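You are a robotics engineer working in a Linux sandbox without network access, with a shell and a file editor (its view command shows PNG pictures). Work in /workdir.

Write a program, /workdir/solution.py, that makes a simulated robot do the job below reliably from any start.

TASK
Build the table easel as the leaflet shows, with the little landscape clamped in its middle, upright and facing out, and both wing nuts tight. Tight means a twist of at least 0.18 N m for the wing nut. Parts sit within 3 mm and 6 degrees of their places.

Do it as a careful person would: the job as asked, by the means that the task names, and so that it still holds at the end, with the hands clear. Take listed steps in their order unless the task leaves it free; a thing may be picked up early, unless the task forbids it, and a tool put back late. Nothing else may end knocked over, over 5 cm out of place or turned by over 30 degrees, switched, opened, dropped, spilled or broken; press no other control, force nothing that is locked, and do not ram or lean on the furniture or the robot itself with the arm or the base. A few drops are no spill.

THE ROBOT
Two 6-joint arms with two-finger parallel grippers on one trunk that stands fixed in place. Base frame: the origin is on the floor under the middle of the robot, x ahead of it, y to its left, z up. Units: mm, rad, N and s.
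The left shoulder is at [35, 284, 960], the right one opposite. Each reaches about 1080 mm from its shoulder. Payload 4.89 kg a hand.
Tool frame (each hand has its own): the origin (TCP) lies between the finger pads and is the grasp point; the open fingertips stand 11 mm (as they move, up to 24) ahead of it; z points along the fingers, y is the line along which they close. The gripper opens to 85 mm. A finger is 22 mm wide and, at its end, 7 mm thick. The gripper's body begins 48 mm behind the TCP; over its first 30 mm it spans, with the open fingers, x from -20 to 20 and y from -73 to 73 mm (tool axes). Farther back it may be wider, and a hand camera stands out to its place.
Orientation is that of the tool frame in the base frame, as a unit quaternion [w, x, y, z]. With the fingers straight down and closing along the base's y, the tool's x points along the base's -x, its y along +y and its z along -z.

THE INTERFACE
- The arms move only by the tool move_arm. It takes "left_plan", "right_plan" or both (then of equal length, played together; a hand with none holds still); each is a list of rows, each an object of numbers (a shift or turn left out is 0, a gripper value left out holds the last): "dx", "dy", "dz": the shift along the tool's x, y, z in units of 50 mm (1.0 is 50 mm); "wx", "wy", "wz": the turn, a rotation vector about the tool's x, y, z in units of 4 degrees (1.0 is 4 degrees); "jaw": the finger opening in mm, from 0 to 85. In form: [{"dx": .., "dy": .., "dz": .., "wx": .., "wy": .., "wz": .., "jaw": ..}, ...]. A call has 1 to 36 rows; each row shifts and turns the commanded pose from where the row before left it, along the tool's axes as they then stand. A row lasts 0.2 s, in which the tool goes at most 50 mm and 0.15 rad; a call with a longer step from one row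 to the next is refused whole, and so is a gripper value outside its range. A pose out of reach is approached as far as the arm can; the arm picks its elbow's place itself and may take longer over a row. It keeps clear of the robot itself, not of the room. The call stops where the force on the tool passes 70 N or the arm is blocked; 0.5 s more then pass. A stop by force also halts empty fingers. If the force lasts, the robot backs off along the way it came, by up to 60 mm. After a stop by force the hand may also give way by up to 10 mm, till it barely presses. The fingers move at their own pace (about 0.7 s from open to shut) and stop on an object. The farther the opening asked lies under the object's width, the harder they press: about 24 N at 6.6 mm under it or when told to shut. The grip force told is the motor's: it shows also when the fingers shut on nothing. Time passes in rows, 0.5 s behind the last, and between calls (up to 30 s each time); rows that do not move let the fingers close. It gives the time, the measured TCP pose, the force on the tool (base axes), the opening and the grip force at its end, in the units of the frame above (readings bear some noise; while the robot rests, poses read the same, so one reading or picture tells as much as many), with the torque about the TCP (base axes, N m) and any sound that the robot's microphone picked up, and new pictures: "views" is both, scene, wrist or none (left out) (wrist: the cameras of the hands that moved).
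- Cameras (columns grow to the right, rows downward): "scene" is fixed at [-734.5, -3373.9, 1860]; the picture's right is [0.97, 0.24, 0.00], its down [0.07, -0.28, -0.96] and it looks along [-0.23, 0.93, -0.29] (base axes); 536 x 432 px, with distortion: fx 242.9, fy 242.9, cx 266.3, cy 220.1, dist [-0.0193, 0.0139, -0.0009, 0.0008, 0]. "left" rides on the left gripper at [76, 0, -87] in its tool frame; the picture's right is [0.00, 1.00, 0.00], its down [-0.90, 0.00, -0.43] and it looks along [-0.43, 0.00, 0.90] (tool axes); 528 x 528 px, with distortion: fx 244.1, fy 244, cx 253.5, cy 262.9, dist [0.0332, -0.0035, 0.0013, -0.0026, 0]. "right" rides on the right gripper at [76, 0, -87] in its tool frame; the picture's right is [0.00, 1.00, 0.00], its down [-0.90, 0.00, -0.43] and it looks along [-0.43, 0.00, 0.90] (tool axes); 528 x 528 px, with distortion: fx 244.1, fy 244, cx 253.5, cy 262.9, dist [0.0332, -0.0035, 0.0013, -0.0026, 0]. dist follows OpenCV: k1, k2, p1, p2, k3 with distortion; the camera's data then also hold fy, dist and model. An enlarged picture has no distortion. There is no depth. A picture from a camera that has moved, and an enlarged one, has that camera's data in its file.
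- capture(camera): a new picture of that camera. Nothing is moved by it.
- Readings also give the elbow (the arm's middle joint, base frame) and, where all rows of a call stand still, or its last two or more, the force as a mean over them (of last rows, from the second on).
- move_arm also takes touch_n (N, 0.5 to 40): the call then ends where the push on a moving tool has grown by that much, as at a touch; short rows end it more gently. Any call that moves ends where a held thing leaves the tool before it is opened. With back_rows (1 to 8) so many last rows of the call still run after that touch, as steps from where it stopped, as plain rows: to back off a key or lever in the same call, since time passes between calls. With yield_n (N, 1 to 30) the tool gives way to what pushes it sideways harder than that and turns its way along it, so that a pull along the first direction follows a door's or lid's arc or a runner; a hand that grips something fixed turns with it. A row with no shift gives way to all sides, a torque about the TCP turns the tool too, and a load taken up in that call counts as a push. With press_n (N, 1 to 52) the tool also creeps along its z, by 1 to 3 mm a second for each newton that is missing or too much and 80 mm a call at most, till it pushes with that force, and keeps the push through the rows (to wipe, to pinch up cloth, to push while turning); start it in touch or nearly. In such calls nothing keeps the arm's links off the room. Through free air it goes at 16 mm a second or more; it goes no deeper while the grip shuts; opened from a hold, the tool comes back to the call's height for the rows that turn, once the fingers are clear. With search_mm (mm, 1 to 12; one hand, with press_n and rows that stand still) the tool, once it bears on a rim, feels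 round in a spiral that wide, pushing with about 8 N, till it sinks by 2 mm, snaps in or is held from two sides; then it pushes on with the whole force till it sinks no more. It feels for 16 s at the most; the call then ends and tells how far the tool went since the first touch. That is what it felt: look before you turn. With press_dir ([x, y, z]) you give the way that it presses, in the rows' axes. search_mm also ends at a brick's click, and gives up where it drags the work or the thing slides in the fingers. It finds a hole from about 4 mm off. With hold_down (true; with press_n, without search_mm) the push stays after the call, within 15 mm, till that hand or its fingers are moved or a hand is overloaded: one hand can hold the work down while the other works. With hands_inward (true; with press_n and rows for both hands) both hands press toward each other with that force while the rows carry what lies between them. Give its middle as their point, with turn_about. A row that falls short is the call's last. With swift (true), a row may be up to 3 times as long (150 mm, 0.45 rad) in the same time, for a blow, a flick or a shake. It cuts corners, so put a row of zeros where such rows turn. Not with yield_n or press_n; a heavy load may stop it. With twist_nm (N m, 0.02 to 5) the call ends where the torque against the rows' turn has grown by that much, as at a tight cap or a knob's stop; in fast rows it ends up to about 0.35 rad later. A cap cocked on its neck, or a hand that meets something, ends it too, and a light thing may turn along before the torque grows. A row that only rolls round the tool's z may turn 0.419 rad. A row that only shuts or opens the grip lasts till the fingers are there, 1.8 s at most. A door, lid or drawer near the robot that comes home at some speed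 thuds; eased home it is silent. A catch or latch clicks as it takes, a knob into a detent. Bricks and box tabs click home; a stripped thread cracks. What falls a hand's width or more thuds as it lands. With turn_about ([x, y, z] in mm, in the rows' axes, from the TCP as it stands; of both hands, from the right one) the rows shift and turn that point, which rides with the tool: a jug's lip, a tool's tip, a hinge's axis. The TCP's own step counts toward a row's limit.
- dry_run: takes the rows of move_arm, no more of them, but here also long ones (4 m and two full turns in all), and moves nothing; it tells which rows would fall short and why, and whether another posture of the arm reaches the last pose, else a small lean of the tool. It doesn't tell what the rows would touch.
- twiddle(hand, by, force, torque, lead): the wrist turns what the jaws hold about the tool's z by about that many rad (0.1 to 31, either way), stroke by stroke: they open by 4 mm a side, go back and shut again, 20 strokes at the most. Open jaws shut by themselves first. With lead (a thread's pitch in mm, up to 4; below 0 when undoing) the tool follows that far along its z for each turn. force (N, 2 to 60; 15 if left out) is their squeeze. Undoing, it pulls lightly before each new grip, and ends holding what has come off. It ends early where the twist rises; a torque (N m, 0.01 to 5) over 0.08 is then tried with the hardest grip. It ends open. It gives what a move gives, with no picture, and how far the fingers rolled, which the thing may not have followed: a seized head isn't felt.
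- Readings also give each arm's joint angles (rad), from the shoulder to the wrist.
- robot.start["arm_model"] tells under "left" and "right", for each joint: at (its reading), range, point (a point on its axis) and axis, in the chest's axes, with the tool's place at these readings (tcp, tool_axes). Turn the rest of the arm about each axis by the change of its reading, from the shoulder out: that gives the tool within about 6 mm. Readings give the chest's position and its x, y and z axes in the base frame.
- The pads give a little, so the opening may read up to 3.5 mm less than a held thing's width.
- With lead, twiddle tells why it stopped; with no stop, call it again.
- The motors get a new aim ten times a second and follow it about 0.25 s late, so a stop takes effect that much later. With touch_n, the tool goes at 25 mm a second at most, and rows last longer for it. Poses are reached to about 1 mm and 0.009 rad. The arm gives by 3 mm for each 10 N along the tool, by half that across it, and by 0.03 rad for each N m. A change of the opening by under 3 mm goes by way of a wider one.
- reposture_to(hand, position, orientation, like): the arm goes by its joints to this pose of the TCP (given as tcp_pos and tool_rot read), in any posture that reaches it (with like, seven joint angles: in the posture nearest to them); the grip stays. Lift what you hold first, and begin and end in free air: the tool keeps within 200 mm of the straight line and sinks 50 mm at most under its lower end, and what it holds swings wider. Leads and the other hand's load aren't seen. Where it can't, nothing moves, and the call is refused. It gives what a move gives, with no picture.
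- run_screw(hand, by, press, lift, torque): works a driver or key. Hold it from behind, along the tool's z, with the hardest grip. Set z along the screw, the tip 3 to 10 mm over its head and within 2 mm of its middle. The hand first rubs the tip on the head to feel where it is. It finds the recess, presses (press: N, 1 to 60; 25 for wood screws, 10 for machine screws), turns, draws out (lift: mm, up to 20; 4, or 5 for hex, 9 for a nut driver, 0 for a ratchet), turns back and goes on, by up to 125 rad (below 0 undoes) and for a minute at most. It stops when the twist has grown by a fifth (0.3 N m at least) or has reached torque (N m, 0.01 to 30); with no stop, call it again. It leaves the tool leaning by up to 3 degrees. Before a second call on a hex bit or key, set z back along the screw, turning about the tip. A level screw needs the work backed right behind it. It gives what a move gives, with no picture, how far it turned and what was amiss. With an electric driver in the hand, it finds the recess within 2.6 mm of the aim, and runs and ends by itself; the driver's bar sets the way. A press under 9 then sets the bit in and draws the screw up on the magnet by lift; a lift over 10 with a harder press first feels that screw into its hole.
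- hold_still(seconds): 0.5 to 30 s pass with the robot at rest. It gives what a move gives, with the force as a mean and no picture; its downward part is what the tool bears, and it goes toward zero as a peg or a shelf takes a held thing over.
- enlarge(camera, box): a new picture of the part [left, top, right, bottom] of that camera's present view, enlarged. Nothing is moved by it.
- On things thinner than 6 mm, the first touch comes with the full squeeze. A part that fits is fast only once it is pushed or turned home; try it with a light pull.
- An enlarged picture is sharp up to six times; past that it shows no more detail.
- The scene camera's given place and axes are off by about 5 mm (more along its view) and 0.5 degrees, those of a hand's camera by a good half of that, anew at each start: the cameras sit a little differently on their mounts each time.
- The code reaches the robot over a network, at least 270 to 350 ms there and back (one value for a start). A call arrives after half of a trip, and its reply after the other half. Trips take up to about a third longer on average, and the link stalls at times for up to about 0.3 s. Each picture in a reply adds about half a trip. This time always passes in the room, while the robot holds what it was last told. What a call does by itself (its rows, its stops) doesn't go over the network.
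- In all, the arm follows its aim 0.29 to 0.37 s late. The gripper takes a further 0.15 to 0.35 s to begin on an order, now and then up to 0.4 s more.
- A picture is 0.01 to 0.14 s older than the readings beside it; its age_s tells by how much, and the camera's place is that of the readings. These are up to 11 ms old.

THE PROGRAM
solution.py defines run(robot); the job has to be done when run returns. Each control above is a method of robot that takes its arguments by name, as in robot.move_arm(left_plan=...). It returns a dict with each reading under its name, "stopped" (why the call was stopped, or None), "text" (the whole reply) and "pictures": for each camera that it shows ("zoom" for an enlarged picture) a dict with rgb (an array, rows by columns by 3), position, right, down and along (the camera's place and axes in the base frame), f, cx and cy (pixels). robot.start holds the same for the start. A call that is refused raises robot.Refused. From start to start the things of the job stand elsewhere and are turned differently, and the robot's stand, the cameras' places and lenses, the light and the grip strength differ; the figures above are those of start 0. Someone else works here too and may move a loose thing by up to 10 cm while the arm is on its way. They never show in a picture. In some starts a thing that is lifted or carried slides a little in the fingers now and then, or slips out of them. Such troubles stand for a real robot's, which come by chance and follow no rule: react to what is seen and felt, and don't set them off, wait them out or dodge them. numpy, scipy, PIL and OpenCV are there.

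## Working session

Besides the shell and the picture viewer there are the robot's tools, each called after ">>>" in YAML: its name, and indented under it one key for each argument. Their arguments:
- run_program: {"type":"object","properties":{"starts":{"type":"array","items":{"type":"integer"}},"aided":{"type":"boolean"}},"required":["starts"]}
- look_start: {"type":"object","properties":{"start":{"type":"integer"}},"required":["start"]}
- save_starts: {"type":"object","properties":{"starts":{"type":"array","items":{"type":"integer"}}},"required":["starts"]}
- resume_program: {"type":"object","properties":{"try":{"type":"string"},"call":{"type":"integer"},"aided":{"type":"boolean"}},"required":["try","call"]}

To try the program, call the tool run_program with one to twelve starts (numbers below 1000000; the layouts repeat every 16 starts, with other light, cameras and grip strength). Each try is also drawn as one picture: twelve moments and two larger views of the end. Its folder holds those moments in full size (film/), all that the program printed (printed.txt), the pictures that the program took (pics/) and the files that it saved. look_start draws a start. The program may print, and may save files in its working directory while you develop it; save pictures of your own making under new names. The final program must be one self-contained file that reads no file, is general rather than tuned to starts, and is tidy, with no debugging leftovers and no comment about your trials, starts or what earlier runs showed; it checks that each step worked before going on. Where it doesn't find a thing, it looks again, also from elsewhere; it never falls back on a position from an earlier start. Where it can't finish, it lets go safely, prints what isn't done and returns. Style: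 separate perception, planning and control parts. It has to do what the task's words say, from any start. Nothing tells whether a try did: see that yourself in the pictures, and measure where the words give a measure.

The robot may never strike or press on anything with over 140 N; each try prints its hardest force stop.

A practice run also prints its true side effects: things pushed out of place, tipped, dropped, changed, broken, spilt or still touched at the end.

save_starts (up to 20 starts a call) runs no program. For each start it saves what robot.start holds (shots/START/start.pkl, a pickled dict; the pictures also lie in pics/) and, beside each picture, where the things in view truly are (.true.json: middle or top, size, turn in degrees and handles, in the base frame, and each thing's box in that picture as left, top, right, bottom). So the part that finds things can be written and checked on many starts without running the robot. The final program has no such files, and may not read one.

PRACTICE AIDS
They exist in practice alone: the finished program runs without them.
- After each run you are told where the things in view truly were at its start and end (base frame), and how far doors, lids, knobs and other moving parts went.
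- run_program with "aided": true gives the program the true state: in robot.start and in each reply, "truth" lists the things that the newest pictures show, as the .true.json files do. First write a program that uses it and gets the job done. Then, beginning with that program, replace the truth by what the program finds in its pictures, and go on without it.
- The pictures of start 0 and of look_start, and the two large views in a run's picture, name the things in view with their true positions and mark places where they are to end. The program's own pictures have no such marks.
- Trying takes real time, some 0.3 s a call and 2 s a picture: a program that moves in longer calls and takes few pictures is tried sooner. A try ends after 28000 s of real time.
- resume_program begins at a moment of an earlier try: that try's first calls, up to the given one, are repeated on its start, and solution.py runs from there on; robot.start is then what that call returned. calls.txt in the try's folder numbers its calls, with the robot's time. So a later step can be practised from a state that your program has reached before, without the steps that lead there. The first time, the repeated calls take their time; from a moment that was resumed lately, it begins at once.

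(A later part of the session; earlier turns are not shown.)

```bash
cd /workdir; cat src/g_control.py src/h_looking.py
```

```text
# ======================================================================================
# Control, part 1: one hand's moves, grip and camera.
# ======================================================================================

class Trouble(Exception):
    """A step did not work out."""


class NoWay(Trouble):
    """An arm has no clear way to where it is wanted."""


class Slipped(Trouble):
    """A part has slipped out of the fingers."""


class Askew(Trouble):
    """A part is no longer held as it was gripped."""


class Hand:
    """One arm with its gripper and camera, and its latest readings."""

    def __init__(self, robot, side):
        self.robot, self.side = robot, side
        start = robot.start
        model = start["arm_model"][side]
        self.arm = Kinematics(model, np.array(start["chest position"]))
        self.take_readings(start)
        self.aim, self.doubt = self.tool, 0.0
        self.mount = Mount(pose_from_axes(model["tool_axes"], self.tool[:3, 3]), start["pictures"][side])
        self.calibrated = False
        self.load = self.hold = None    # the part in the hand, and the grip on it as it now is

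    @property
    def held(self):
        """The load's pose in the tool frame."""
        return inv(self.hold.pose)

    def take_readings(self, reply):
        def reading(name):
            return np.array(reply[f"{self.side}_{name}"], float)

        w, x, y, z = reading("tool_rot")
        self.tool = shift(*reading("tcp_pos"))
        self.tool[:3, :3] = Rotation.from_quat([x, y, z, w]).as_matrix()
        self.joints = np.delete(reading("joint angles"), 2)
        self.opening = float(reading("finger_gap"))
        self.force = reading("mean force" if f"{self.side}_mean force" in reply else "ft_force")
        self.torque = reading("ft_torque")
        self.stopped = reply["stopped"]

    def follow(self, poses, jaw=None, **options):
        """Take the tool through the poses, one row each. Returns whether it got to the end."""
        for start in range(0, len(poses), 36):
            path = [self.aim] + poses[start:start + 36]
            steps = np.array([pose_twist(inv(a) @ b) for a, b in zip(path, path[1:])])
            rows = [dict(zip(("dx", "dy", "dz", "wx", "wy", "wz"), row))
                    for row in (steps / np.repeat([50, 4 * DEG], 3)).round(6).tolist()]
            if jaw is not None and start == 0:
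                rows[0]["jaw"] = float(jaw)
            self.take_readings(self.robot.move_arm(**{f"{self.side}_plan": rows}, **options))
            self.update_aim(path, np.abs(steps[:, :3]).sum() + 200 * np.abs(steps[:, 3:]).sum())
            if self.load:
                self.check_hold()
            if self.stopped:
                return False
        return True

    def check_hold(self):
        if self.opening < 1.5 or self.stopped_by("left the tool"):
            raise Slipped(f"the {self.load.kind} slipped out of the fingers")
        if abs(self.opening - self.hold.width) > 4.0:
            self.hold = self.hold._replace(width=self.opening, mounts=False)
            raise Askew(f"the {self.load.kind} turned in the fingers")

    def update_aim(self, path, length):
        """Keep track of the commanded pose. Each move lands a little off it, so weigh the readings in."""
        if not self.stopped and gap_between(path[-1], self.tool)[0] > 7 + 0.4 * np.linalg.norm(self.force):
            self.stopped = "short of its aim"
        if self.stopped and self.stopped_by("as was asked"):
            fine = [pose for a, b in zip(path, path[1:]) for pose in between(a, b, 0.25, 0.1)]
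            self.aim = min(fine, key=lambda pose: np.dot(gap_between(pose, self.tool), (1, 2)))
            self.doubt += 0.5
        elif self.stopped:
            self.aim, self.doubt = self.tool, 4.0
        elif length > 1e-3:
            self.aim = path[-1]
            self.doubt += 0.03 + (length / 200) ** 2
            if np.linalg.norm(self.force) < 3.0:
                gain = self.doubt / (self.doubt + 1)
                self.aim = self.aim @ twist_pose(gain * pose_twist(inv(self.aim) @ self.tool))
                self.doubt = gain

    def stopped_by(self, words):
        return words in (self.stopped or "")

    def line(self, goal, step=30.0, angle=6.0, **options):
        """A straight move, by at most a step (mm) and an angle (degrees) in each row."""
        return self.follow(between(self.aim, goal, step, angle)[1:], **options)

    def travel(self, joints, step, jaw=None):
        """Follow a route of joint angles, starting and ending softly."""
        poses = self.arm.forward(joints)[0]
        steps = np.array([gap_between(a, b) for a, b in zip(poses, poses[1:])]) / (step, step / 6)
        rows = np.r_[0, np.cumsum(steps.max(axis=1) + 1e-6)]
        count = math.ceil(rows[-1]) + 2
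        pace = np.minimum(1.0, np.minimum(np.arange(count) + 1, count - np.arange(count)) / 2.0)
        marks = np.cumsum(pace) / pace.sum() * rows[-1]
        even = np.stack([np.interp(marks, rows, angles) for angles in joints.T], axis=1)
        return self.follow(list(self.arm.forward(even)[0]), jaw)

    def feel(self, goal, force, step):
        """Move straight toward the goal until the push grows by the force. Returns how far it is still off."""
        way = unit(goal[:3, 3] - self.tool[:3, 3])
        self.line(goal, step, touch_n=force)
        return float((goal[:3, 3] - self.tool[:3, 3]) @ way)

    def grip(self, opening):
        self.follow([self.aim], jaw=opening)
        return self.opening

    def rest(self, seconds=0.6):
        """Stand still and take the mean force."""
        self.take_readings(self.robot.hold_still(seconds=seconds))
        return self.force

    def picture(self):
        return self.view(self.robot.capture(camera=self.side)["pictures"][self.side])

    def close_up(self, points, border=8.0):
        """An enlarged picture that holds these points (base frame), with a border (mm) around them."""
        local = apply(inv(self.tool @ self.mount.camera), points)
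        pixels = project(self.mount.lens, local)
        size = np.array(self.mount.lens["rgb"].shape[1::-1]) - 1.0
        border *= self.mount.lens["f"] / max(np.median(local[:, 2]), 50.0)
        low, high = np.clip(pixels.min(axis=0) - border, 0, size), np.clip(pixels.max(axis=0) + border, 0, size)
        half = np.clip((high - low).max(), size.min() / 5, size.min()) / 2
        middle = np.clip((low + high) / 2, half, size - half)
        box = np.rint(np.r_[middle - half, middle + half]).astype(int).tolist()
        return self.view(self.robot.enlarge(camera=self.side, box=box)["pictures"]["zoom"])

    def view(self, picture):
        """A picture as a view. It also tells where the tool has come to rest."""
        view = View(picture, self.mount, self.opening)
        self.tool = view.tool
        return view


class Rig:
    """Both arms in the scene. One works at a time, while the other is parked."""

    def __init__(self, robot):
        hands = [Hand(robot, side) for side in ("left", "right")]
        self.centre = np.mean([hand.tool[:3, 3] for hand in hands], axis=0)
        nearest = min(np.linalg.norm((self.centre - hand.arm.foot)[:2]) for hand in hands)
        self.scene = Scene(self.centre[2] - 25, nearest + 330)
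        self.planners = [Planner(hand, other, self.scene) for hand, other in (hands, hands[::-1])]
        self.parked = []

    def surveyor(self):
        """The planner of the arm that is nearer to the work."""
        return min(self.planners, key=lambda planner: np.linalg.norm(planner.arm.foot - self.centre))

    def park(self, planner):
        if planner not in self.parked:
            self.follow_route(planner, planner.arm.tool(planner.PARKED))
            self.parked.append(planner)

    def go(self, planner, goal, jaw=None):
        """Take a hand to a tool pose through free air."""
        self.park(next(other for other in self.planners if other is not planner))
        self.parked = [other for other in self.parked if other is not planner]
        self.follow_route(planner, goal, jaw)

    def follow_route(self, planner, goal, jaw=None):
        hand = planner.hand
        route = planner.route(goal, jaw)
        if route is None:
            raise NoWay(f"the {hand.side} arm finds no clear way")
        if hand.travel(route, 28.0 if hand.load else 36.0, jaw):
            return
        if not hand.stopped_by("left the tool"):
            trouble = NoWay(f"the {hand.side} arm was {hand.stopped}")
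            planner.bumps = np.vstack([planner.bumps, hand.joints])
            reached = np.argmin([planner.travel(joints) for joints in route])
            hand.travel(np.vstack([hand.joints, route[reached::-1][:20]]), 20.0)
            raise trouble
        self.follow_route(planner, goal, jaw)


# ======================================================================================
# Control, part 2: taking the cameras to where they can find and follow things.
# ======================================================================================

# How far each part may sit off in its seat: shifts (mm) and turns (degrees) along its axes.
PLAY = {"upright": ((0.25, 0.25, 0.3), (0.5, 0.6, 0.7)), "ledge": ((0.6, 0.6, 0.4), (0.5, 0.3, 0.4)),
        "canvas": ((2.0, 0.7, 0.4), (1.0, 0.3, 0.5)), "clamp": ((0.6, 0.6, 0.4), (0.5, 0.3, 0.4)),
        "rail": ((1.0, 1.0, 0.4), (0.4, 0.3, 0.8)), "nut": ((0.5, 0.5, 1.0), (1.0, 1.0, 4.0))}


class Looker:
    """Keeps the scene true to the table."""

    def __init__(self, rig):
        self.rig, self.scene = rig, rig.scene
        self.vouched = None    # a thing that shows poorly from close by, but that a search found in its place

    def visit(self, planner, options, take):
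        """Go to each (tool pose, joint angles) option, the nearest next, and take pictures there."""
        options, views = list(options), []
        while options:
            pose, _ = options.pop(int(np.argmin([planner.travel(joints) for _, joints in options])))
            try:
                self.rig.go(planner, pose)
            except NoWay as trouble:
                print(trouble)
                continue
            views.append(take())
        return views

    def ring(self, planner, centre):
        """Wide views outward from over a point of the table, four ways."""
        options = []
        for bearing in range(0, 360, 90):
            for radius in (300, 220, 140):
                target = centre + apply(turn("z", bearing), (radius, 0, 0))
                poses = planner.view_poses(target, (470,), (20,), (bearing + 180, bearing + 160, bearing + 200))
                if poses:
                    options.append(poses[0])
                    break
        return self.visit(planner, options, planner.hand.picture)

    def measure_table(self, planner):
        """Two views side by side, and the level on which they agree."""
        hand, target = planner.hand, self.rig.centre - 280 * UP
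        options = planner.view_poses(target, (470, 520), (20,))
        if not options:
            raise Trouble("there is no place to see the table from")
        pose, _ = min(options, key=lambda option: planner.travel(option[1]))
        inward = unit((planner.arm.foot - pose[:3, 3]) * (1, 1, 0))
        views = []
        for spot in (pose, shift(*(110 * np.cross(UP, inward) + 15 * inward)) @ pose):
            self.rig.go(planner, spot, 85.0)
            views.append(hand.picture())
        return views, table_height(views, target)

    def find_base(self, views, centre):
        """The base, and with it the table's true height, which may lie a little off the centre's."""
        scene, base, best = self.scene, self.scene.base, (0.0, None)
        for offset in (-6, -20, 8, -34):
            scene.table = centre[2] + offset
            for _, pose in scene.candidates(base, views, centre, 400)[:2]:
                pose = fit_pose(base.shape, pose, views, sliding(base.shape, pose, 3, 1, 6))
                best = max(best, (scene.likeness(base, pose, views), pose), key=first)
            if best[0] > 0.6:
                break
        if best[0] < 0.35:
            raise Trouble("the base is not to be seen")
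        base.pose = best[1]
        scene.table = base.pose[2, 3]

    def look_around_base(self, planner):
        """Wide and close views of the base from five places, as unlike as the arm can reach."""
        hand, base = planner.hand, self.scene.base
        options = planner.view_poses(base.middle, (400, 480, 560), (10, 35, 52))

        def novelty(option):
            pose = option[0]
            return min(gap_between(pose, other)[1] + 1.5 * lean(inv(pose) @ other) for other, _ in chosen) \
                - 0.05 * np.linalg.norm(pose[:3, 3] - base.middle)

        chosen = sorted(options, key=lambda option: planner.travel(option[1]))[:1]
        while len(chosen) < min(5, len(options)):
            chosen.append(max(options, key=novelty))
        views = self.visit(planner, chosen, lambda: (hand.picture(), hand.close_up(base.corners, 20)))
        if len(views) < 2:
            raise Trouble(f"the {hand.side} hand cannot see the base")
        return zip(*views)

    def calibrate(self, planner):
        """Look at the base from several sides and correct the camera's mount. Returns the wide views."""
        scene, base, mount = self.scene, self.scene.base, planner.hand.mount
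        for _ in range(3):
            wide, close = self.look_around_base(planner)
            blockers = scene.blockers(base)
            pose = fit_pose(base.shape, base.pose, wide, sliding(base.shape, base.pose, 10, 2, 12), blockers)
            pose = calibrate(mount, base.shape, pose, close, sliding(base.shape, pose, 5, 2, 5), blockers)
            if agreement(base.shape, pose, close, blockers) > 0.6:
                scene.move_easel(pose)
                mount.table_colour = table_colour(wide, pose[:3, 3], pose[2, 3])
                planner.hand.calibrated = True
                return list(wide)
            mount.correction = np.eye(4)
            self.find_easel(wide)
        raise Trouble(f"the {planner.hand.side} hand's views of the base do not agree")

    def survey(self):
        """Find the table and all things on it."""
        scene, planner = self.scene, self.rig.surveyor()
        views, level = self.measure_table(planner)
        centre = np.r_[self.rig.centre[:2], level]
        scene.headroom = level + SHAPES["leaflet"].high[2] + 10
        views += self.ring(planner, centre)
        self.find_base(views, centre)
        views += self.calibrate(planner)
        scene.table = scene.base.pose[2, 3]
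        lost = scene.find([thing for thing in scene.things if thing is not scene.holder], views, centre, 560)
        if lost:
            views += self.sweep(planner)
            scene.find(lost, views, scene.base.middle, 560)
        for thing in scene.leaflet, scene.canvas:
            if thing.pose is None:
                raise Trouble(f"the {thing.kind} is not to be seen")
        scene.map_clutter(views)
        scene.mark_ground()

    def check_loose(self, planner, thing):
        """Fit a thing on the table anew from close by, or else search for it. Returns whether it was in its place."""
        scene, views = self.scene, [planner.hand.close_up(thing.corners)]
        freedom = sliding(thing.shape, thing.pose, 3.0, 8.0 if thing.kind == "nut" else 2.0, 0.5)
        pose = fit_pose(thing.shape, thing.pose, views, freedom, scene.blockers(thing))
        vouched, self.vouched = self.vouched, None
        moved = np.linalg.norm(apply(pose, thing.shape.corners) - thing.corners, axis=1).mean()
        if scene.likeness(thing, pose, views) > (0.36 if moved < 6 else scene.LIKE):
            scene.put(thing, pose)
        elif thing is not vouched:
            middle = thing.middle
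            self.relocate(planner, thing, middle)
            self.vouched = thing if np.linalg.norm(thing.middle - middle) < 5 else None
            return False
        return True

    def look_over(self, planner, centre, count, take=None):
        """Views of a point of the table, wide unless told otherwise, from a few places as unlike as the arm can reach."""
        options = planner.view_poses(centre, (340, 430, 520), (10, 30, 45))
        chosen = sorted(options, key=lambda option: planner.travel(option[1]))[:1]

        def novelty(option):
            eye = (option[0] @ planner.hand.mount.camera)[:3, 3]
            apart = min(np.linalg.norm(eye - (other @ planner.hand.mount.camera)[:3, 3]) for other, _ in chosen)
            return min(apart, 220) - 0.4 * np.linalg.norm(eye - centre) - 30 * planner.travel(option[1])

        while len(chosen) < min(count, len(options)):
            chosen.append(max(options, key=novelty))
        return self.visit(planner, chosen, take or planner.hand.picture)

    def sweep(self, planner):
        """Wide views of the whole table, from around the base."""
        return self.look_over(planner, self.scene.base.middle, 3) + self.ring(planner, self.scene.base.middle)

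    def relocate(self, planner, thing, near):
        """Find a thing that is not where it was: near that point first, then all over the table."""
        scene, centre = self.scene, np.r_[near[:2], self.scene.table]
        thing.pose = None
        views = self.look_over(planner, centre, 2)
        if self.is_seated(thing, views) or self.examine(planner, thing, views, centre, 240):
            return
        views += self.sweep(planner)
        if not self.is_seated(thing, views) and not self.examine(planner, thing, views, scene.base.middle, 560):
            raise Trouble(f"the {thing.kind} is lost")

    def examine(self, planner, thing, views, centre, radius):
        """Go through the places where the views may show a lost thing, from close by if in doubt.

        Returns whether the thing was found.
        """
        scene = self.scene
        for likeness, pose in scene.suspects(thing, views, centre, radius)[:3]:
            if 0.3 < likeness < 0.76 or likeness > 0.3 and flips_from(thing.kind, pose):
                corners = apply(pose, thing.shape.corners)
                middle, size = corners.mean(axis=0), np.ptp(corners, axis=0).max()
                close = self.look_over(planner, middle, 2, functools.partial(planner.hand.close_up, corners, 25.0))
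                likeness, pose = (close and scene.suspects(thing, close, middle, 25 + size * 0.6) or [(0.0, None)])[0]
            if likeness > scene.LIKE:
                scene.put(thing, pose)
                if thing is scene.canvas:
                    self.check_facing(planner)
                return True
        return False

    def check_facing(self, planner):
        """See from before or behind which side of the canvas is painted. The wrong way round, it is not mounted."""
        canvas = self.scene.canvas
        bearings = heading(canvas.pose) + np.array([-125, -90, -55, 55, 90, 125])
        options = planner.view_poses(canvas.middle, (300, 380, 460), (35, 50), bearings)
        nearest = sorted(options, key=lambda option: planner.travel(option[1]))[:1]
        if self.scene.is_reversed(self.visit(planner, nearest, planner.hand.picture)):
            canvas.pose, canvas.seat = canvas.pose @ turn("z", 180), None

    def is_seated(self, thing, views):
        """Whether a lost part has dropped into its seat; if so, that is noted."""
        scene = self.scene
        for seat in scene.open_seats(thing.kind) if thing.kind != "nut" else ():
            pose = fit_pose(thing.shape, scene.base.pose @ seat, views, freedom_in(np.eye(4), (1.5,) * 3, (1,) * 3),
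                            scene.blockers())
            if scene.likeness(thing, pose, views) > scene.LIKE:
                thing.pose, thing.seat = pose, seat
                return True
        return False

    def find_easel(self, views):
        """Find the base, which is not where it was."""
        scene, parts = self.scene, self.scene.easel()
        poses = [part.pose for part in parts]
        for part in parts:
            part.pose = None
        found = scene.candidates(scene.base, views, poses[0][:3, 3], 240)
        for part, pose in zip(parts, poses):
            part.pose = pose
        if not found or found[0][0] < 0.4:
            raise Trouble("the base is lost")
        scene.move_easel(max((found[0][1], found[0][1] @ turn("z", 180)), key=lambda pose: pose[:3, 0] @ poses[0][:3, 0]))

    def relocate_easel(self):
        """See where the easel stands, with a hand whose view no part blocks."""
        planner = next(planner for planner in self.rig.planners if not planner.hand.load)
        views = self.look_over(planner, self.scene.base.middle, 3)
        if self.fit_easel(planner.hand, views, ()) < 0.55:
            self.find_easel(views)

    def fit_load(self, hand, views):
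        """Fit the held part anew, from farther off if it has slid. Returns how well it agrees with the views."""
        shape, guess = hand.load.shape, views[-1].tool @ hand.held
        turns = {"ledge": (1.0, 1.5, 0.3), "nut": (0.5, 1.5, 4.0)}.get(hand.load.kind, (0.1, 1.5, 0.1))
        best, score, strained = guess, -1.0, False
        for loose in (1.0, 3.0, 7.0):
            freedom = freedom_in(inv(hand.held), (1.5 * loose, 0.7, 1.2 * loose), np.multiply(turns, (1, loose, 1)))
            pose = fit_pose(shape, guess, views, freedom)
            share = agreement(shape, pose, views)
            if share > score + (-0.03 if strained else 0.06 + loose / 70):
                best, score = pose, share
            strained = gap_between(guess, best)[0] > 2 * loose
            if score > 0.8 and not strained:
                break
        hand.hold = hand.hold._replace(pose=inv(best) @ views[-1].tool)
        return score

    def fit_easel(self, hand, views, kinds):
        """Fit the base anew, and then the mounted parts of these kinds. Returns how well the easel agrees."""
        scene, base = self.scene, self.scene.base
        load = [(hand.load.shape, hand.tool @ hand.held)] if hand.load else []
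        blockers = scene.blockers(base) + load
        pose, score = base.pose, -1.0
        for loose in (1.0, 4.0):
            fitted = fit_pose(base.shape, base.pose, views, sliding(base.shape, base.pose, loose, loose / 2, 0.3), blockers)
            share = agreement(base.shape, fitted, views, blockers, credit=3.0)
            if share > score + 0.08:
                pose, score = fitted, share
            if score > 0.85:
                break
        scene.move_easel(pose)
        outlines = visible_edges(base.shape, pose, views, blockers)
        for part in scene.easel():
            if part.kind in kinds:
                blockers = scene.blockers(part) + load
                guess = base.pose @ part.seat if part.kind == "upright" else part.pose
                part.pose = fit_pose(part.shape, guess, views, freedom_in(np.eye(4), *PLAY[part.kind]), blockers)
                outlines += visible_edges(part.shape, part.pose, views, blockers)
        return share_found(outlines, credit=3.0)

    def fit_stud(self, hand, seat, views):
        """A nut's seat, moved from the middle of the rail's hole to where the stud stands in it."""
        freedom = freedom_in(np.eye(4), (1.0, 1.0, 0.2), ())
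        pose = fit_pose(SHAPES["stud"], seat, views, freedom, [(hand.load.shape, hand.tool @ hand.held)])
        return raised(pose, seat[2, 3] - pose[2, 3])

    def fit_mounted(self, hand, part):
        """Fit a part that was just mounted. Returns its shift from its seat, or None if it is not to be seen there."""
        views, scene = [hand.picture()], self.scene
        self.fit_easel(hand, views, ())
        blockers, guess, score = scene.blockers(part), part.pose, -1.0
        for loose in (1.0, 3.0, 9.0):
            shifts, turns = PLAY[part.kind]
            shifts = np.multiply(shifts, (min(loose, 4.0), 1, loose))
            pose = fit_pose(part.shape, guess, views, freedom_in(np.eye(4), shifts, turns), blockers)
            share = agreement(part.shape, pose, views, blockers)
            if share > score + 0.1:
                part.pose, score = pose, share
        return (inv(scene.base.pose) @ part.pose - part.seat)[:3, 3] if score > 0.3 else None
```

```bash
cd /workdir; cat src/f_grips.py src/i_nuts.py
```

```text
# ======================================================================================
# Planning, part 2: grips, and which hand takes a part where.
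# ======================================================================================

Grip = collections.namedtuple("Grip", "pose width opening cost mounts")
Carry = collections.namedtuple("Carry", "cost planner grip goal seat")
Flip = collections.namedtuple("Flip", "rest grips release")

STANDOFF = 45.0    # how far back along its fingers a hand stands before and after a grip
LIFT = 40.0        # how far a part is lifted straight up before it is carried

# How high over its seat each part must be to be clear of the easel, and from where it leaves that in view.
ENTRY = {"upright": BASE_TOP - MORTISE_FLOOR, "ledge": STUD_Z - LEDGE_Z, "canvas": LEDGE_TOP - GROOVE_FLOOR,
         "clamp": STUD_Z - SEATS["clamp"][0][2, 3], "rail": STUD_Z - RAIL_Z, "nut": STUD_Z - RAIL_Z - RAIL_TOP}
VIEWPOINT = {"ledge": (0, -60, 14), "canvas": (0, -28, 12), "clamp": (0, -42, 14), "rail": (0, -24, 14), "nut": (0, 0, 36)}
SLIDERS = ("ledge", "clamp")    # the parts that go down over the uprights' shoulders
STROKE = 300       # degrees through which a hand must be free to roll over a nut


def grips_from_above(frame, width, plays, offsets, tilts, cost=0.0, best_tilt=0, flips=(0, 180), mounts=True):
    """Grips that close along the frame's y, with the fingertips down to the frame's origin."""
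    grips = []
    for flip, tilt, offset, play in itertools.product(flips, tilts, offsets, plays):
        height = 6 * math.cos(tilt * DEG) + 10 * abs(math.sin(tilt * DEG))
        pose = (frame @ shift(offset, 0, height) @ turn("z", flip) @ POINTING_DOWN @ turn("y", tilt)
                @ shift(z=6 - fingertip_reach(width)))
        price = cost + abs(tilt - best_tilt) / 12 + abs(offset) / 15 + (plays[0] - play) / 10
        grips.append(Grip(pose, width, width + play, price, mounts))
    return grips


def upright_grips():
    """Slanted grips on a lying upright, with the camera toward its foot; the steepest near its top."""
    frame = shift(0, -5, 88) @ turn("x", -90) @ turn("z", 90)
    return (grips_from_above(frame, 20, (16, 8), (0, -25, -50), (45, 35, 25, 52), best_tilt=45, flips=(0,))
            + grips_from_above(frame, 20, (16, 8), (-94,), (58, 65), -3.0, best_tilt=45, flips=(0,)))


def nut_grips():
    """Grips on a nut's hub, roughly along its wings, and on the tips of its wings."""
    hub, tips = shift(z=1.8), shift(z=7) @ turn("z", 90)
    return (grips_from_above(hub, HUB, (16, 10), (0,), (0,))
            + grips_from_above(hub, HUB, (16, 10), (0,), (-12, 12, -25, 25), mounts=False)
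            + grips_from_above(tips, WINGSPAN, (14,), (0,), (0, -12, 12, -25, 25), 2.0, mounts=False))


GRIPS = {
    "upright": upright_grips(),
    "ledge": grips_from_above(shift(0, sum(LIP) / 2, GROOVE_FLOOR + 2), LIP[1] - LIP[0], (5.5,), (0, -5, 5), (0,))
    + grips_from_above(shift(z=5), 53, (14, 8), (0, -25, 25), (0, -20, 20, -40, 40), mounts=False),
    "canvas": grips_from_above(shift(z=CANVAS_TOP - 26), 16, (16,), (0, -20, 20, -40, 40), (0, -15, 15, -30, 30, -45, 45)),
    "clamp": grips_from_above(shift(z=5), 53, (14, 8), (0, -12, 12), (0, -12, 12, -30, 30)),
    "rail": grips_from_above(shift(z=2), 24, (16, 8), (0, -12, 12), (0, -15, 15, -30, 30)),
    "nut": nut_grips(),
}


def grabs(kind, rest):
    """Any grips on a part that lies low on the table. They serve only to bring it out of a tight place."""
    grips = []
    for yaw in range(0, 180, 30):
        lying = turn("z", yaw) @ rest
        length, width, height = np.ptp(apply(lying, SHAPES[kind].corners), axis=0)
        if max(width, height) < 60:
            offsets = (0,) if kind == "nut" else length * np.array([-0.38, -0.13, 0.13, 0.38])
            grips += grips_from_above(inv(lying) @ shift(z=1.8), width, (8,), offsets, (0, -25, 25, -50, 50), 5.0, mounts=False)
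    return grips


def leaning_grips(frame, width, offsets, slants):
    """Grips with the hand leaning toward the frame's -x, and its camera on either side."""
    return [grip for flip, sign in ((0, 1), (180, -1)) for grip in
            grips_from_above(frame, width, (9,), offsets, sign * np.array(slants), flips=(flip,), mounts=False)]


def nut_flips():
    """A toppled nut is pinched at its wing tips, and let go on its side or so that it falls onto its foot."""
    flips = []
    for rest, tilt in itertools.product(TOPPLED["nut"], (15, 28, 90)):
        release = resting("nut", turn("x", tilt - lean(rest)) @ rest)
        frame = inv(rest) @ shift(0, apply(rest, (0, 0, 14.5))[1], 0.3) @ turn("z", 90)
        grips = leaning_grips(frame, WINGSPAN - 1, (3,), (0, 12, 24, 35, 48, 60))
        if tilt < lean(rest) - 10:
            flips.append(Flip(rest, [grip for grip in grips if pose_slant(release @ grip.pose) < 66], raised(release, 2)))
    return flips


def bar_flips(kind):
    """A toppled bar is stood on its end, and from there laid down the right way up."""
    flips = []
    for rest, yaw in itertools.product(RESTS[kind] + TOPPLED[kind][:-2], (0, 180)):
        lying = turn("z", yaw) @ rest
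        on_end = resting(kind, turn("y", 90) @ lying)
        width = np.ptp(apply(lying, SHAPES[kind].corners)[:, 1])
        grips = leaning_grips(inv(lying) @ shift(z=3), width, (-20, -45), (30, 40, 50, 60))
        flips.append(Flip(on_end, grips, lying) if rest is RESTS[kind][0] else Flip(lying, grips, on_end))
    return flips


FLIPS = {"nut": nut_flips(), **{kind: bar_flips(kind) for kind in ("ledge", "clamp", "rail")}}


def flips_from(kind, pose):
    """The ways to turn a part on from this pose; none if it is the right way up."""
    return [flip for flip in FLIPS.get(kind, ()) if nearest_rest(kind, flip.rest) is nearest_rest(kind, pose)]


def corner_first(side, tilt, inset, depth):
    """An upright over its mortise, tilted (1 is the most) toward a side and away from the hand.

    The lowest corner of its foot lies by the inset within the mortise's walls, and by the depth under its rim.
    """
    return (shift(side * (10 - inset), inset - 7, ENTRY["upright"] - depth)
            @ turn("x", 11 * tilt) @ turn("y", 8 * tilt * side) @ shift(-10 * side, 7, 0))


def entry_stages(kind, seat):
    """A part's poses relative to its seat: where it is looked at, where it hovers, and on until it has entered.

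    An upright fits too closely to be aimed. One corner dips in as far as it goes and slides against the walls,
    and there the upright straightens.
    """
    if kind == "upright":
        stages = ((1, 3.5, -14), (1, 3.5, -2), (1, 3.5, 2.0),
                  (1, -1.7, 3.2), (0.45, -1.7, 4.0), (0.17, -1.3, 6.5), (0, -0.7, 12))
        return [corner_first(np.sign(seat[0, 3] * seat[0, 0]), *stage) for stage in stages]
    depth = STUD_TIP - SHOULDER + 11 if kind in SLIDERS else 6
    return [raised(shift(*VIEWPOINT[kind]), ENTRY[kind]), shift(z=ENTRY[kind] + 5), shift(z=ENTRY[kind] - depth)]


def turned_seats(kind, seat):
    """The poses of a part that come to the same thing in its seat."""
    yaws = {"upright": (0, 180), "rail": (0, 180), "nut": range(0, 360, 30)}.get(kind, (0,))
    return [seat @ turn("z", yaw) for yaw in yaws]


class Chooser:
    """Weighs the ways in which the hands could bring a part to its seat."""

    def __init__(self, scene, planners):
        self.scene, self.planners = scene, planners

    def path_cost(self, planner, poses, opening, ignore):
        """The cost of straight moves through these tool poses: less for more room and an easier posture."""
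        path = through(poses, 9.0, 4.0)
        joints = planner.arm.trace(path)
        if len(joints) < len(path):
            return math.inf
        room = planner.clearance(joints, hand_spheres(opening), ignore + ["table"], other_aside=True).min()
        if room < 2.0 or planner.lowest(joints, opening) < self.scene.table - 0.5:
            return math.inf
        slack = np.minimum(joints - planner.arm.limits[:, 0], planner.arm.limits[:, 1] - joints).min()
        return 4 * ramp(room, 14.0, 2.0) ** 2 + 3 * ramp(slack, 0.25, 0.0)

    def pick_cost(self, planner, thing, pose, grip):
        """The cost of taking the thing up from a pose, or of setting it down there."""
        tool = pose @ grip.pose
        if planner.arm.solve(tool) is None or pose_slant(tool) > 67 or abs(tool[2, 1]) > 0.1:
            return math.inf
        ignore = [thing, self.scene.holder] if thing is self.scene.canvas else [thing]
        cost = self.path_cost(planner, [tool @ shift(z=-STANDOFF), tool], grip.opening, ignore)
        if cost < math.inf:
            cost += self.path_cost(planner, [tool, raised(tool, LIFT)], grip.width, ignore) / 3
        return cost + grip.cost

    def mount_cost(self, planner, thing, seat, grip):
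        """The cost of bringing the thing down into its seat and of letting go there."""
        goal = self.scene.base.pose @ seat
        tool = goal @ grip.pose
        if not grip.mounts or planner.arm.solve(tool) is None:
            return math.inf
        stages = entry_stages(thing.kind, seat)
        poses = [goal @ stage @ grip.pose for stage in stages[:2] + stages[-1:]] + [tool]
        if thing.kind == "nut":
            stroke = poses[:1] + [tool @ turn("z", angle) for angle in np.linspace(0, STROKE, 4)]
            return self.path_cost(planner, stroke, 60.0, [thing] + self.scene.easel())
        cost = self.path_cost(planner, poses, grip.width, [thing])
        if cost < math.inf:
            cost += self.retreat(planner, thing, tool, grip.opening)[0] / 2
        return cost

    def retreat(self, planner, thing, tool, opening):
        """The cost and the end of an open hand's way off a thing: back along its fingers, or else straight up."""
        back, up = tool @ shift(z=-STANDOFF), raised(tool, STANDOFF)
        cost = self.path_cost(planner, [tool, back], opening, [thing])
        return (cost, back) if cost < math.inf else (self.path_cost(planner, [tool, up], opening, [thing]) + 2, up)

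    def hand_cost(self, planner):
        return 0.0 if planner.hand.calibrated else 3.0

    def mountings(self, thing, seat, holds=None):
        """For each (planner, grip) pair that can mount the thing, its cheapest way."""
        ways = []
        for planner, grip in holds or itertools.product(self.planners, GRIPS[thing.kind]):
            cost, turned = min(((self.mount_cost(planner, thing, turned, grip), turned)
                                for turned in turned_seats(thing.kind, seat)), key=first)
            if cost < math.inf:
                ways.append(Carry(cost + self.hand_cost(planner), planner, grip, None, turned))
        return ways

    def best_pick(self, thing, pose, ways, bound=math.inf):
        """The cheapest of these ways for a thing at a pose, if one costs less than the bound. Or None."""
        best = None
        for way in sorted(ways, key=lambda way: way.cost + way.grip.cost):
            if way.cost + way.grip.cost >= bound:
                break
            cost = way.cost + self.pick_cost(way.planner, thing, pose, way.grip)
            if cost < bound:
                best, bound = way._replace(cost=cost), cost
        return best

    def free_places(self, thing, rest, count):
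        """Poses on the table that leave room around the thing, as unlike each other as can be."""
        scene, points = self.scene, shape_spheres(thing.shape)[::2]
        turns = np.array([turn("z", yaw) @ rest for yaw in range(0, 360, 10)])
        places = np.vstack([shift(*spot) @ turns for spot in scene.spots(thing)])
        places = places[scene.supports(thing, places)]
        rooms = np.concatenate([scene.gaps(carried(some, points), [thing, "table"]).min(axis=1)
                                for some in np.array_split(places, 1 + len(places) // 500)])
        places, rooms = places[rooms > 14], np.minimum(rooms[rooms > 14], 45)
        marks = carried(places, np.c_[np.eye(3) * 120, np.zeros(3)]).reshape(-1, 12)
        chosen, apart = [], np.full(len(places), 1e4)
        while len(chosen) < min(count, len(places)):
            chosen.append(np.argmax(apart * rooms))
            apart = np.minimum(apart, np.linalg.norm(marks - marks[chosen[-1]], axis=1))
        return list(places[chosen])

    def relay(self, thing, ways, picks, release):
        """A move of the thing, by one of the picks, to a free place from where one of the ways leads on. Or None."""
        drops = [pick._replace(cost=pick.cost - pick.grip.cost) for pick in picks]
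        best = None
        for place in self.free_places(thing, release, 70) if picks else ():
            risk = max(self.scene.overhang(apply(place, thing.shape.corners)).max(), 0) / 8
            bound = best.cost - risk if best else math.inf
            onward = self.best_pick(thing, settled(thing.kind, place, self.scene.table), ways, bound - picks[0].cost)
            way = onward and self.best_pick(thing, place, drops, bound - onward.cost)
            if way:
                best = way._replace(cost=way.cost + onward.cost + risk, goal=place)
        return best

    def picks(self, thing, grips):
        """The cheapest few ways to take a thing up."""
        picks = [Carry(self.pick_cost(planner, thing, thing.pose, grip) + self.hand_cost(planner), planner, grip, None, None)
                 for planner, grip in itertools.product(self.planners, grips)]
        return sorted((pick for pick in picks if pick.cost < math.inf), key=first)[:8]

    def righting(self, thing, ways):
        """The cheapest carry that turns a toppled thing the right way up, or halfway there. Or None."""
        carries = [self.relay(thing, self.sequels(thing.kind, flip.release, ways), self.picks(thing, flip.grips), flip.release)
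                   for flip in flips_from(thing.kind, thing.pose)]
        return min(filter(None, carries), key=first, default=None)

    def sequels(self, kind, release, ways):
        """What can follow when a part is let go so: a flip, or else these ways into a seat or a move on the table."""
        flips = flips_from(kind, release)
        grips = [grip for flip in flips for grip in flip.grips] or GRIPS[kind]
        return [Carry(8.0, planner, grip, None, None) for planner in self.planners for grip in grips] + ([] if flips else ways)

    def choose(self, thing, ways):
        """The next carry of a thing, or None."""
        carry = self.righting(thing, ways) if flips_from(thing.kind, thing.pose) else self.forwarding(thing, ways)
        return carry or self.relay(thing, self.sequels(thing.kind, thing.rest, ways),
                                   self.picks(thing, grabs(thing.kind, thing.rest)), thing.rest)

    def forwarding(self, thing, ways):
        """The cheapest carry of a thing: into a seat by one of these ways, or else to a better place. Or None."""
        direct = self.best_pick(thing, thing.pose, ways)
        if ways and (direct is None or direct.cost > min(way.cost + way.grip.cost for way in ways) + 8):
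            relay = self.relay(thing, ways, self.picks(thing, GRIPS[thing.kind]), thing.rest)
            if relay and (direct is None or relay.cost + 4 < direct.cost):
                return relay
        return direct

    def next_carry(self, kind):
        """Which loose part of a kind to take next and how, so that all of them get mounted most easily."""
        loose = [thing for thing in self.scene.of_kind(kind) if thing.seat is None]
        ways = [self.mountings(loose[0], seat) for seat in self.scene.open_seats(kind)]
        plans = [[(thing, self.choose(thing, way)) for thing, way in zip(order, ways)]
                 for order in itertools.permutations(loose)]

        def cost(step):
            return 100.0 if step[1] is None else step[1].cost + 4 * (step[1].seat is None)

        return min(min(plans, key=lambda plan: sum(map(cost, plan))), key=cost)

    def onward(self, planner, may_mount):
        """Where to take the thing that a hand holds: into a seat, or else onto the table. Or None."""
        thing, grip = planner.hand.load, planner.hand.hold
        seats = self.scene.open_seats(thing.kind)
        ways = [way for seat in seats if may_mount for way in self.mountings(thing, seat, [(planner, grip)])]
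        if ways:
            return min(ways, key=first)
        ways = [way for seat in seats for way in self.mountings(thing, seat)]
        relay = self.relay(thing, ways, [Carry(0.0, planner, grip, None, None)], thing.rest)
        drops = (Carry(self.pick_cost(planner, thing, place, grip), planner, grip, place, None)
                 for place in self.free_places(thing, thing.rest, 150))
        return relay or next((drop for drop in drops if drop.cost < math.inf), None)


# ======================================================================================
# Control, part 3: turning a wing nut onto its stud.
# ======================================================================================

class Wrench:
    """A hand that points straight down over a stud and turns the nut on it by the hub."""

    OPEN = 54.0        # mm, for the fingers to pass round the wings
    CLEAR = 4.0        # mm from the fingertips down to the nut's foot
    CAUGHT = 5.5       # mm from the nut's foot down to the rail, once the thread has caught
    PRESS = 3.0        # mm by which the hand bears down, so that the easel does not turn along
    RUNNING, TIGHT, ENOUGH = 0.12, 0.24, 0.36    # N m, with room over the 0.18 asked for the noise of the readings

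    def __init__(self, hand, seat):
        self.hand, self.seat = hand, seat
        self.axis = seat @ hand.hold.pose    # the tool's pose at the start of its roll, were the nut down
        self.angle, self.height = 0.0, self.CAUGHT

    def roll(self, angle, height, step, jaw=None, **options):
        """Roll to an angle, clockwise from above, and to a height over the axis. Returns whether it got there."""
        hand, centre = self.hand, raised(self.axis, height)
        offset = pose_twist(inv(centre @ turn("z", self.angle)) @ hand.aim)
        poses = [centre @ turn("z", self.angle + (angle - self.angle) * k) @ twist_pose(offset * (1 - k))
                 for k in np.linspace(0, 1, max(1, math.ceil(abs(angle - self.angle) / step)) + 1)]
        done = hand.follow(poses if jaw else poses[1:], jaw, **options)
        midway = (self.angle + angle) / 2
        self.angle = angle if done else midway + (heading(inv(self.axis) @ hand.aim) - midway + 180) % 360 - 180
        return done

    def tap(self):
        """Come down on the stud. Returns the tool's height at the touch."""
        self.hand.line(raised(self.axis, ENTRY["nut"] + 4))
        self.hand.feel(raised(self.axis, ENTRY["nut"] - 6), 2.0, 1.0)
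        return self.hand.tool[2, 3]

    def seek(self, tip):
        """Tap around in a spiral. Returns whether the nut came down lower than it does on the stud's tip."""
        centre = self.axis
        for k in range(1, 13):
            self.hand.line(raised(self.hand.aim, 3.0))
            self.axis = centre @ shift(*apply(turn("z", 137.5 * k), (0.8 * math.sqrt(k), 0, 0)))
            if tip - 3.3 < self.tap() < tip - 0.8:
                return True
        return False

    def catch(self):
        """Start the nut on its thread, feeling around for the stud if need be. Returns whether it has caught."""
        slack = self.hand.rest(1.0)[2]
        tip = self.tap()
        return self.start(slack) or self.seek(tip) and self.start(slack)

    def start(self, slack):
        """Turn the nut on the stud. Returns whether it then holds against a light pull."""
        hand = self.hand
        self.roll(STROKE, hand.tool[2, 3] - self.axis[2, 3] - 2.0, 15.0)
        self.roll(STROKE, hand.tool[2, 3] - self.axis[2, 3] + 3.0, 15.0)
        if slack - hand.rest(1.0)[2] > 2.0:
            self.roll(STROKE, self.CAUGHT, 15.0)
            return True
        self.roll(STROKE, ENTRY["nut"] + 5, 20.0)
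        self.roll(0, ENTRY["nut"] + 5, 20.0)
        return False

    def make_room(self):
        """Near the end of the wrist's roll, go back by half a turn and grip anew."""
        if self.angle > STROKE - 40:
            self.roll(self.angle - 180, self.height, 22.5, self.OPEN)
            if not HUB - 3.5 < self.hand.grip(0.0) < HUB + 8:
                raise Trouble("the nut is not on its stud")

    def run_down(self):
        """Turn on to the end of the roll, slowly near the rail. Returns whether the twist rose on the way."""
        self.make_room()
        start, near = self.angle, self.height < 1.2
        done = self.roll(STROKE, max(self.height - THREAD_PITCH / 2, 0), 8.0 if near else 20.0, twist_nm=0.2)
        self.height = max(self.height - THREAD_PITCH * (self.angle - start) / 360, 0)
        return not done

    def draw_tight(self):
        """Turn on in small steps while the twist grows. Returns the twist at the end."""
        twists = [0.0]
        for _ in range(8):
            self.make_room()
            self.roll(self.angle + 5, self.height - self.PRESS, 2.5)
            twists.append(self.hand.torque[2])
            if twists[-1] < self.RUNNING or len(twists) > 2 and twists[-1] > self.ENOUGH:
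                break
        return np.mean(twists[-2:])

    def tighten(self):
        """Run a nut that has caught down its stud, and draw it tight."""
        self.axis[:3, 3] = self.seat[:3, 3] + (self.CLEAR + fingertip_reach(HUB)) * UP
        if not any(self.run_down() and self.draw_tight() > self.TIGHT for _ in range(26)):
            raise Trouble("the nut does not get tight")
```

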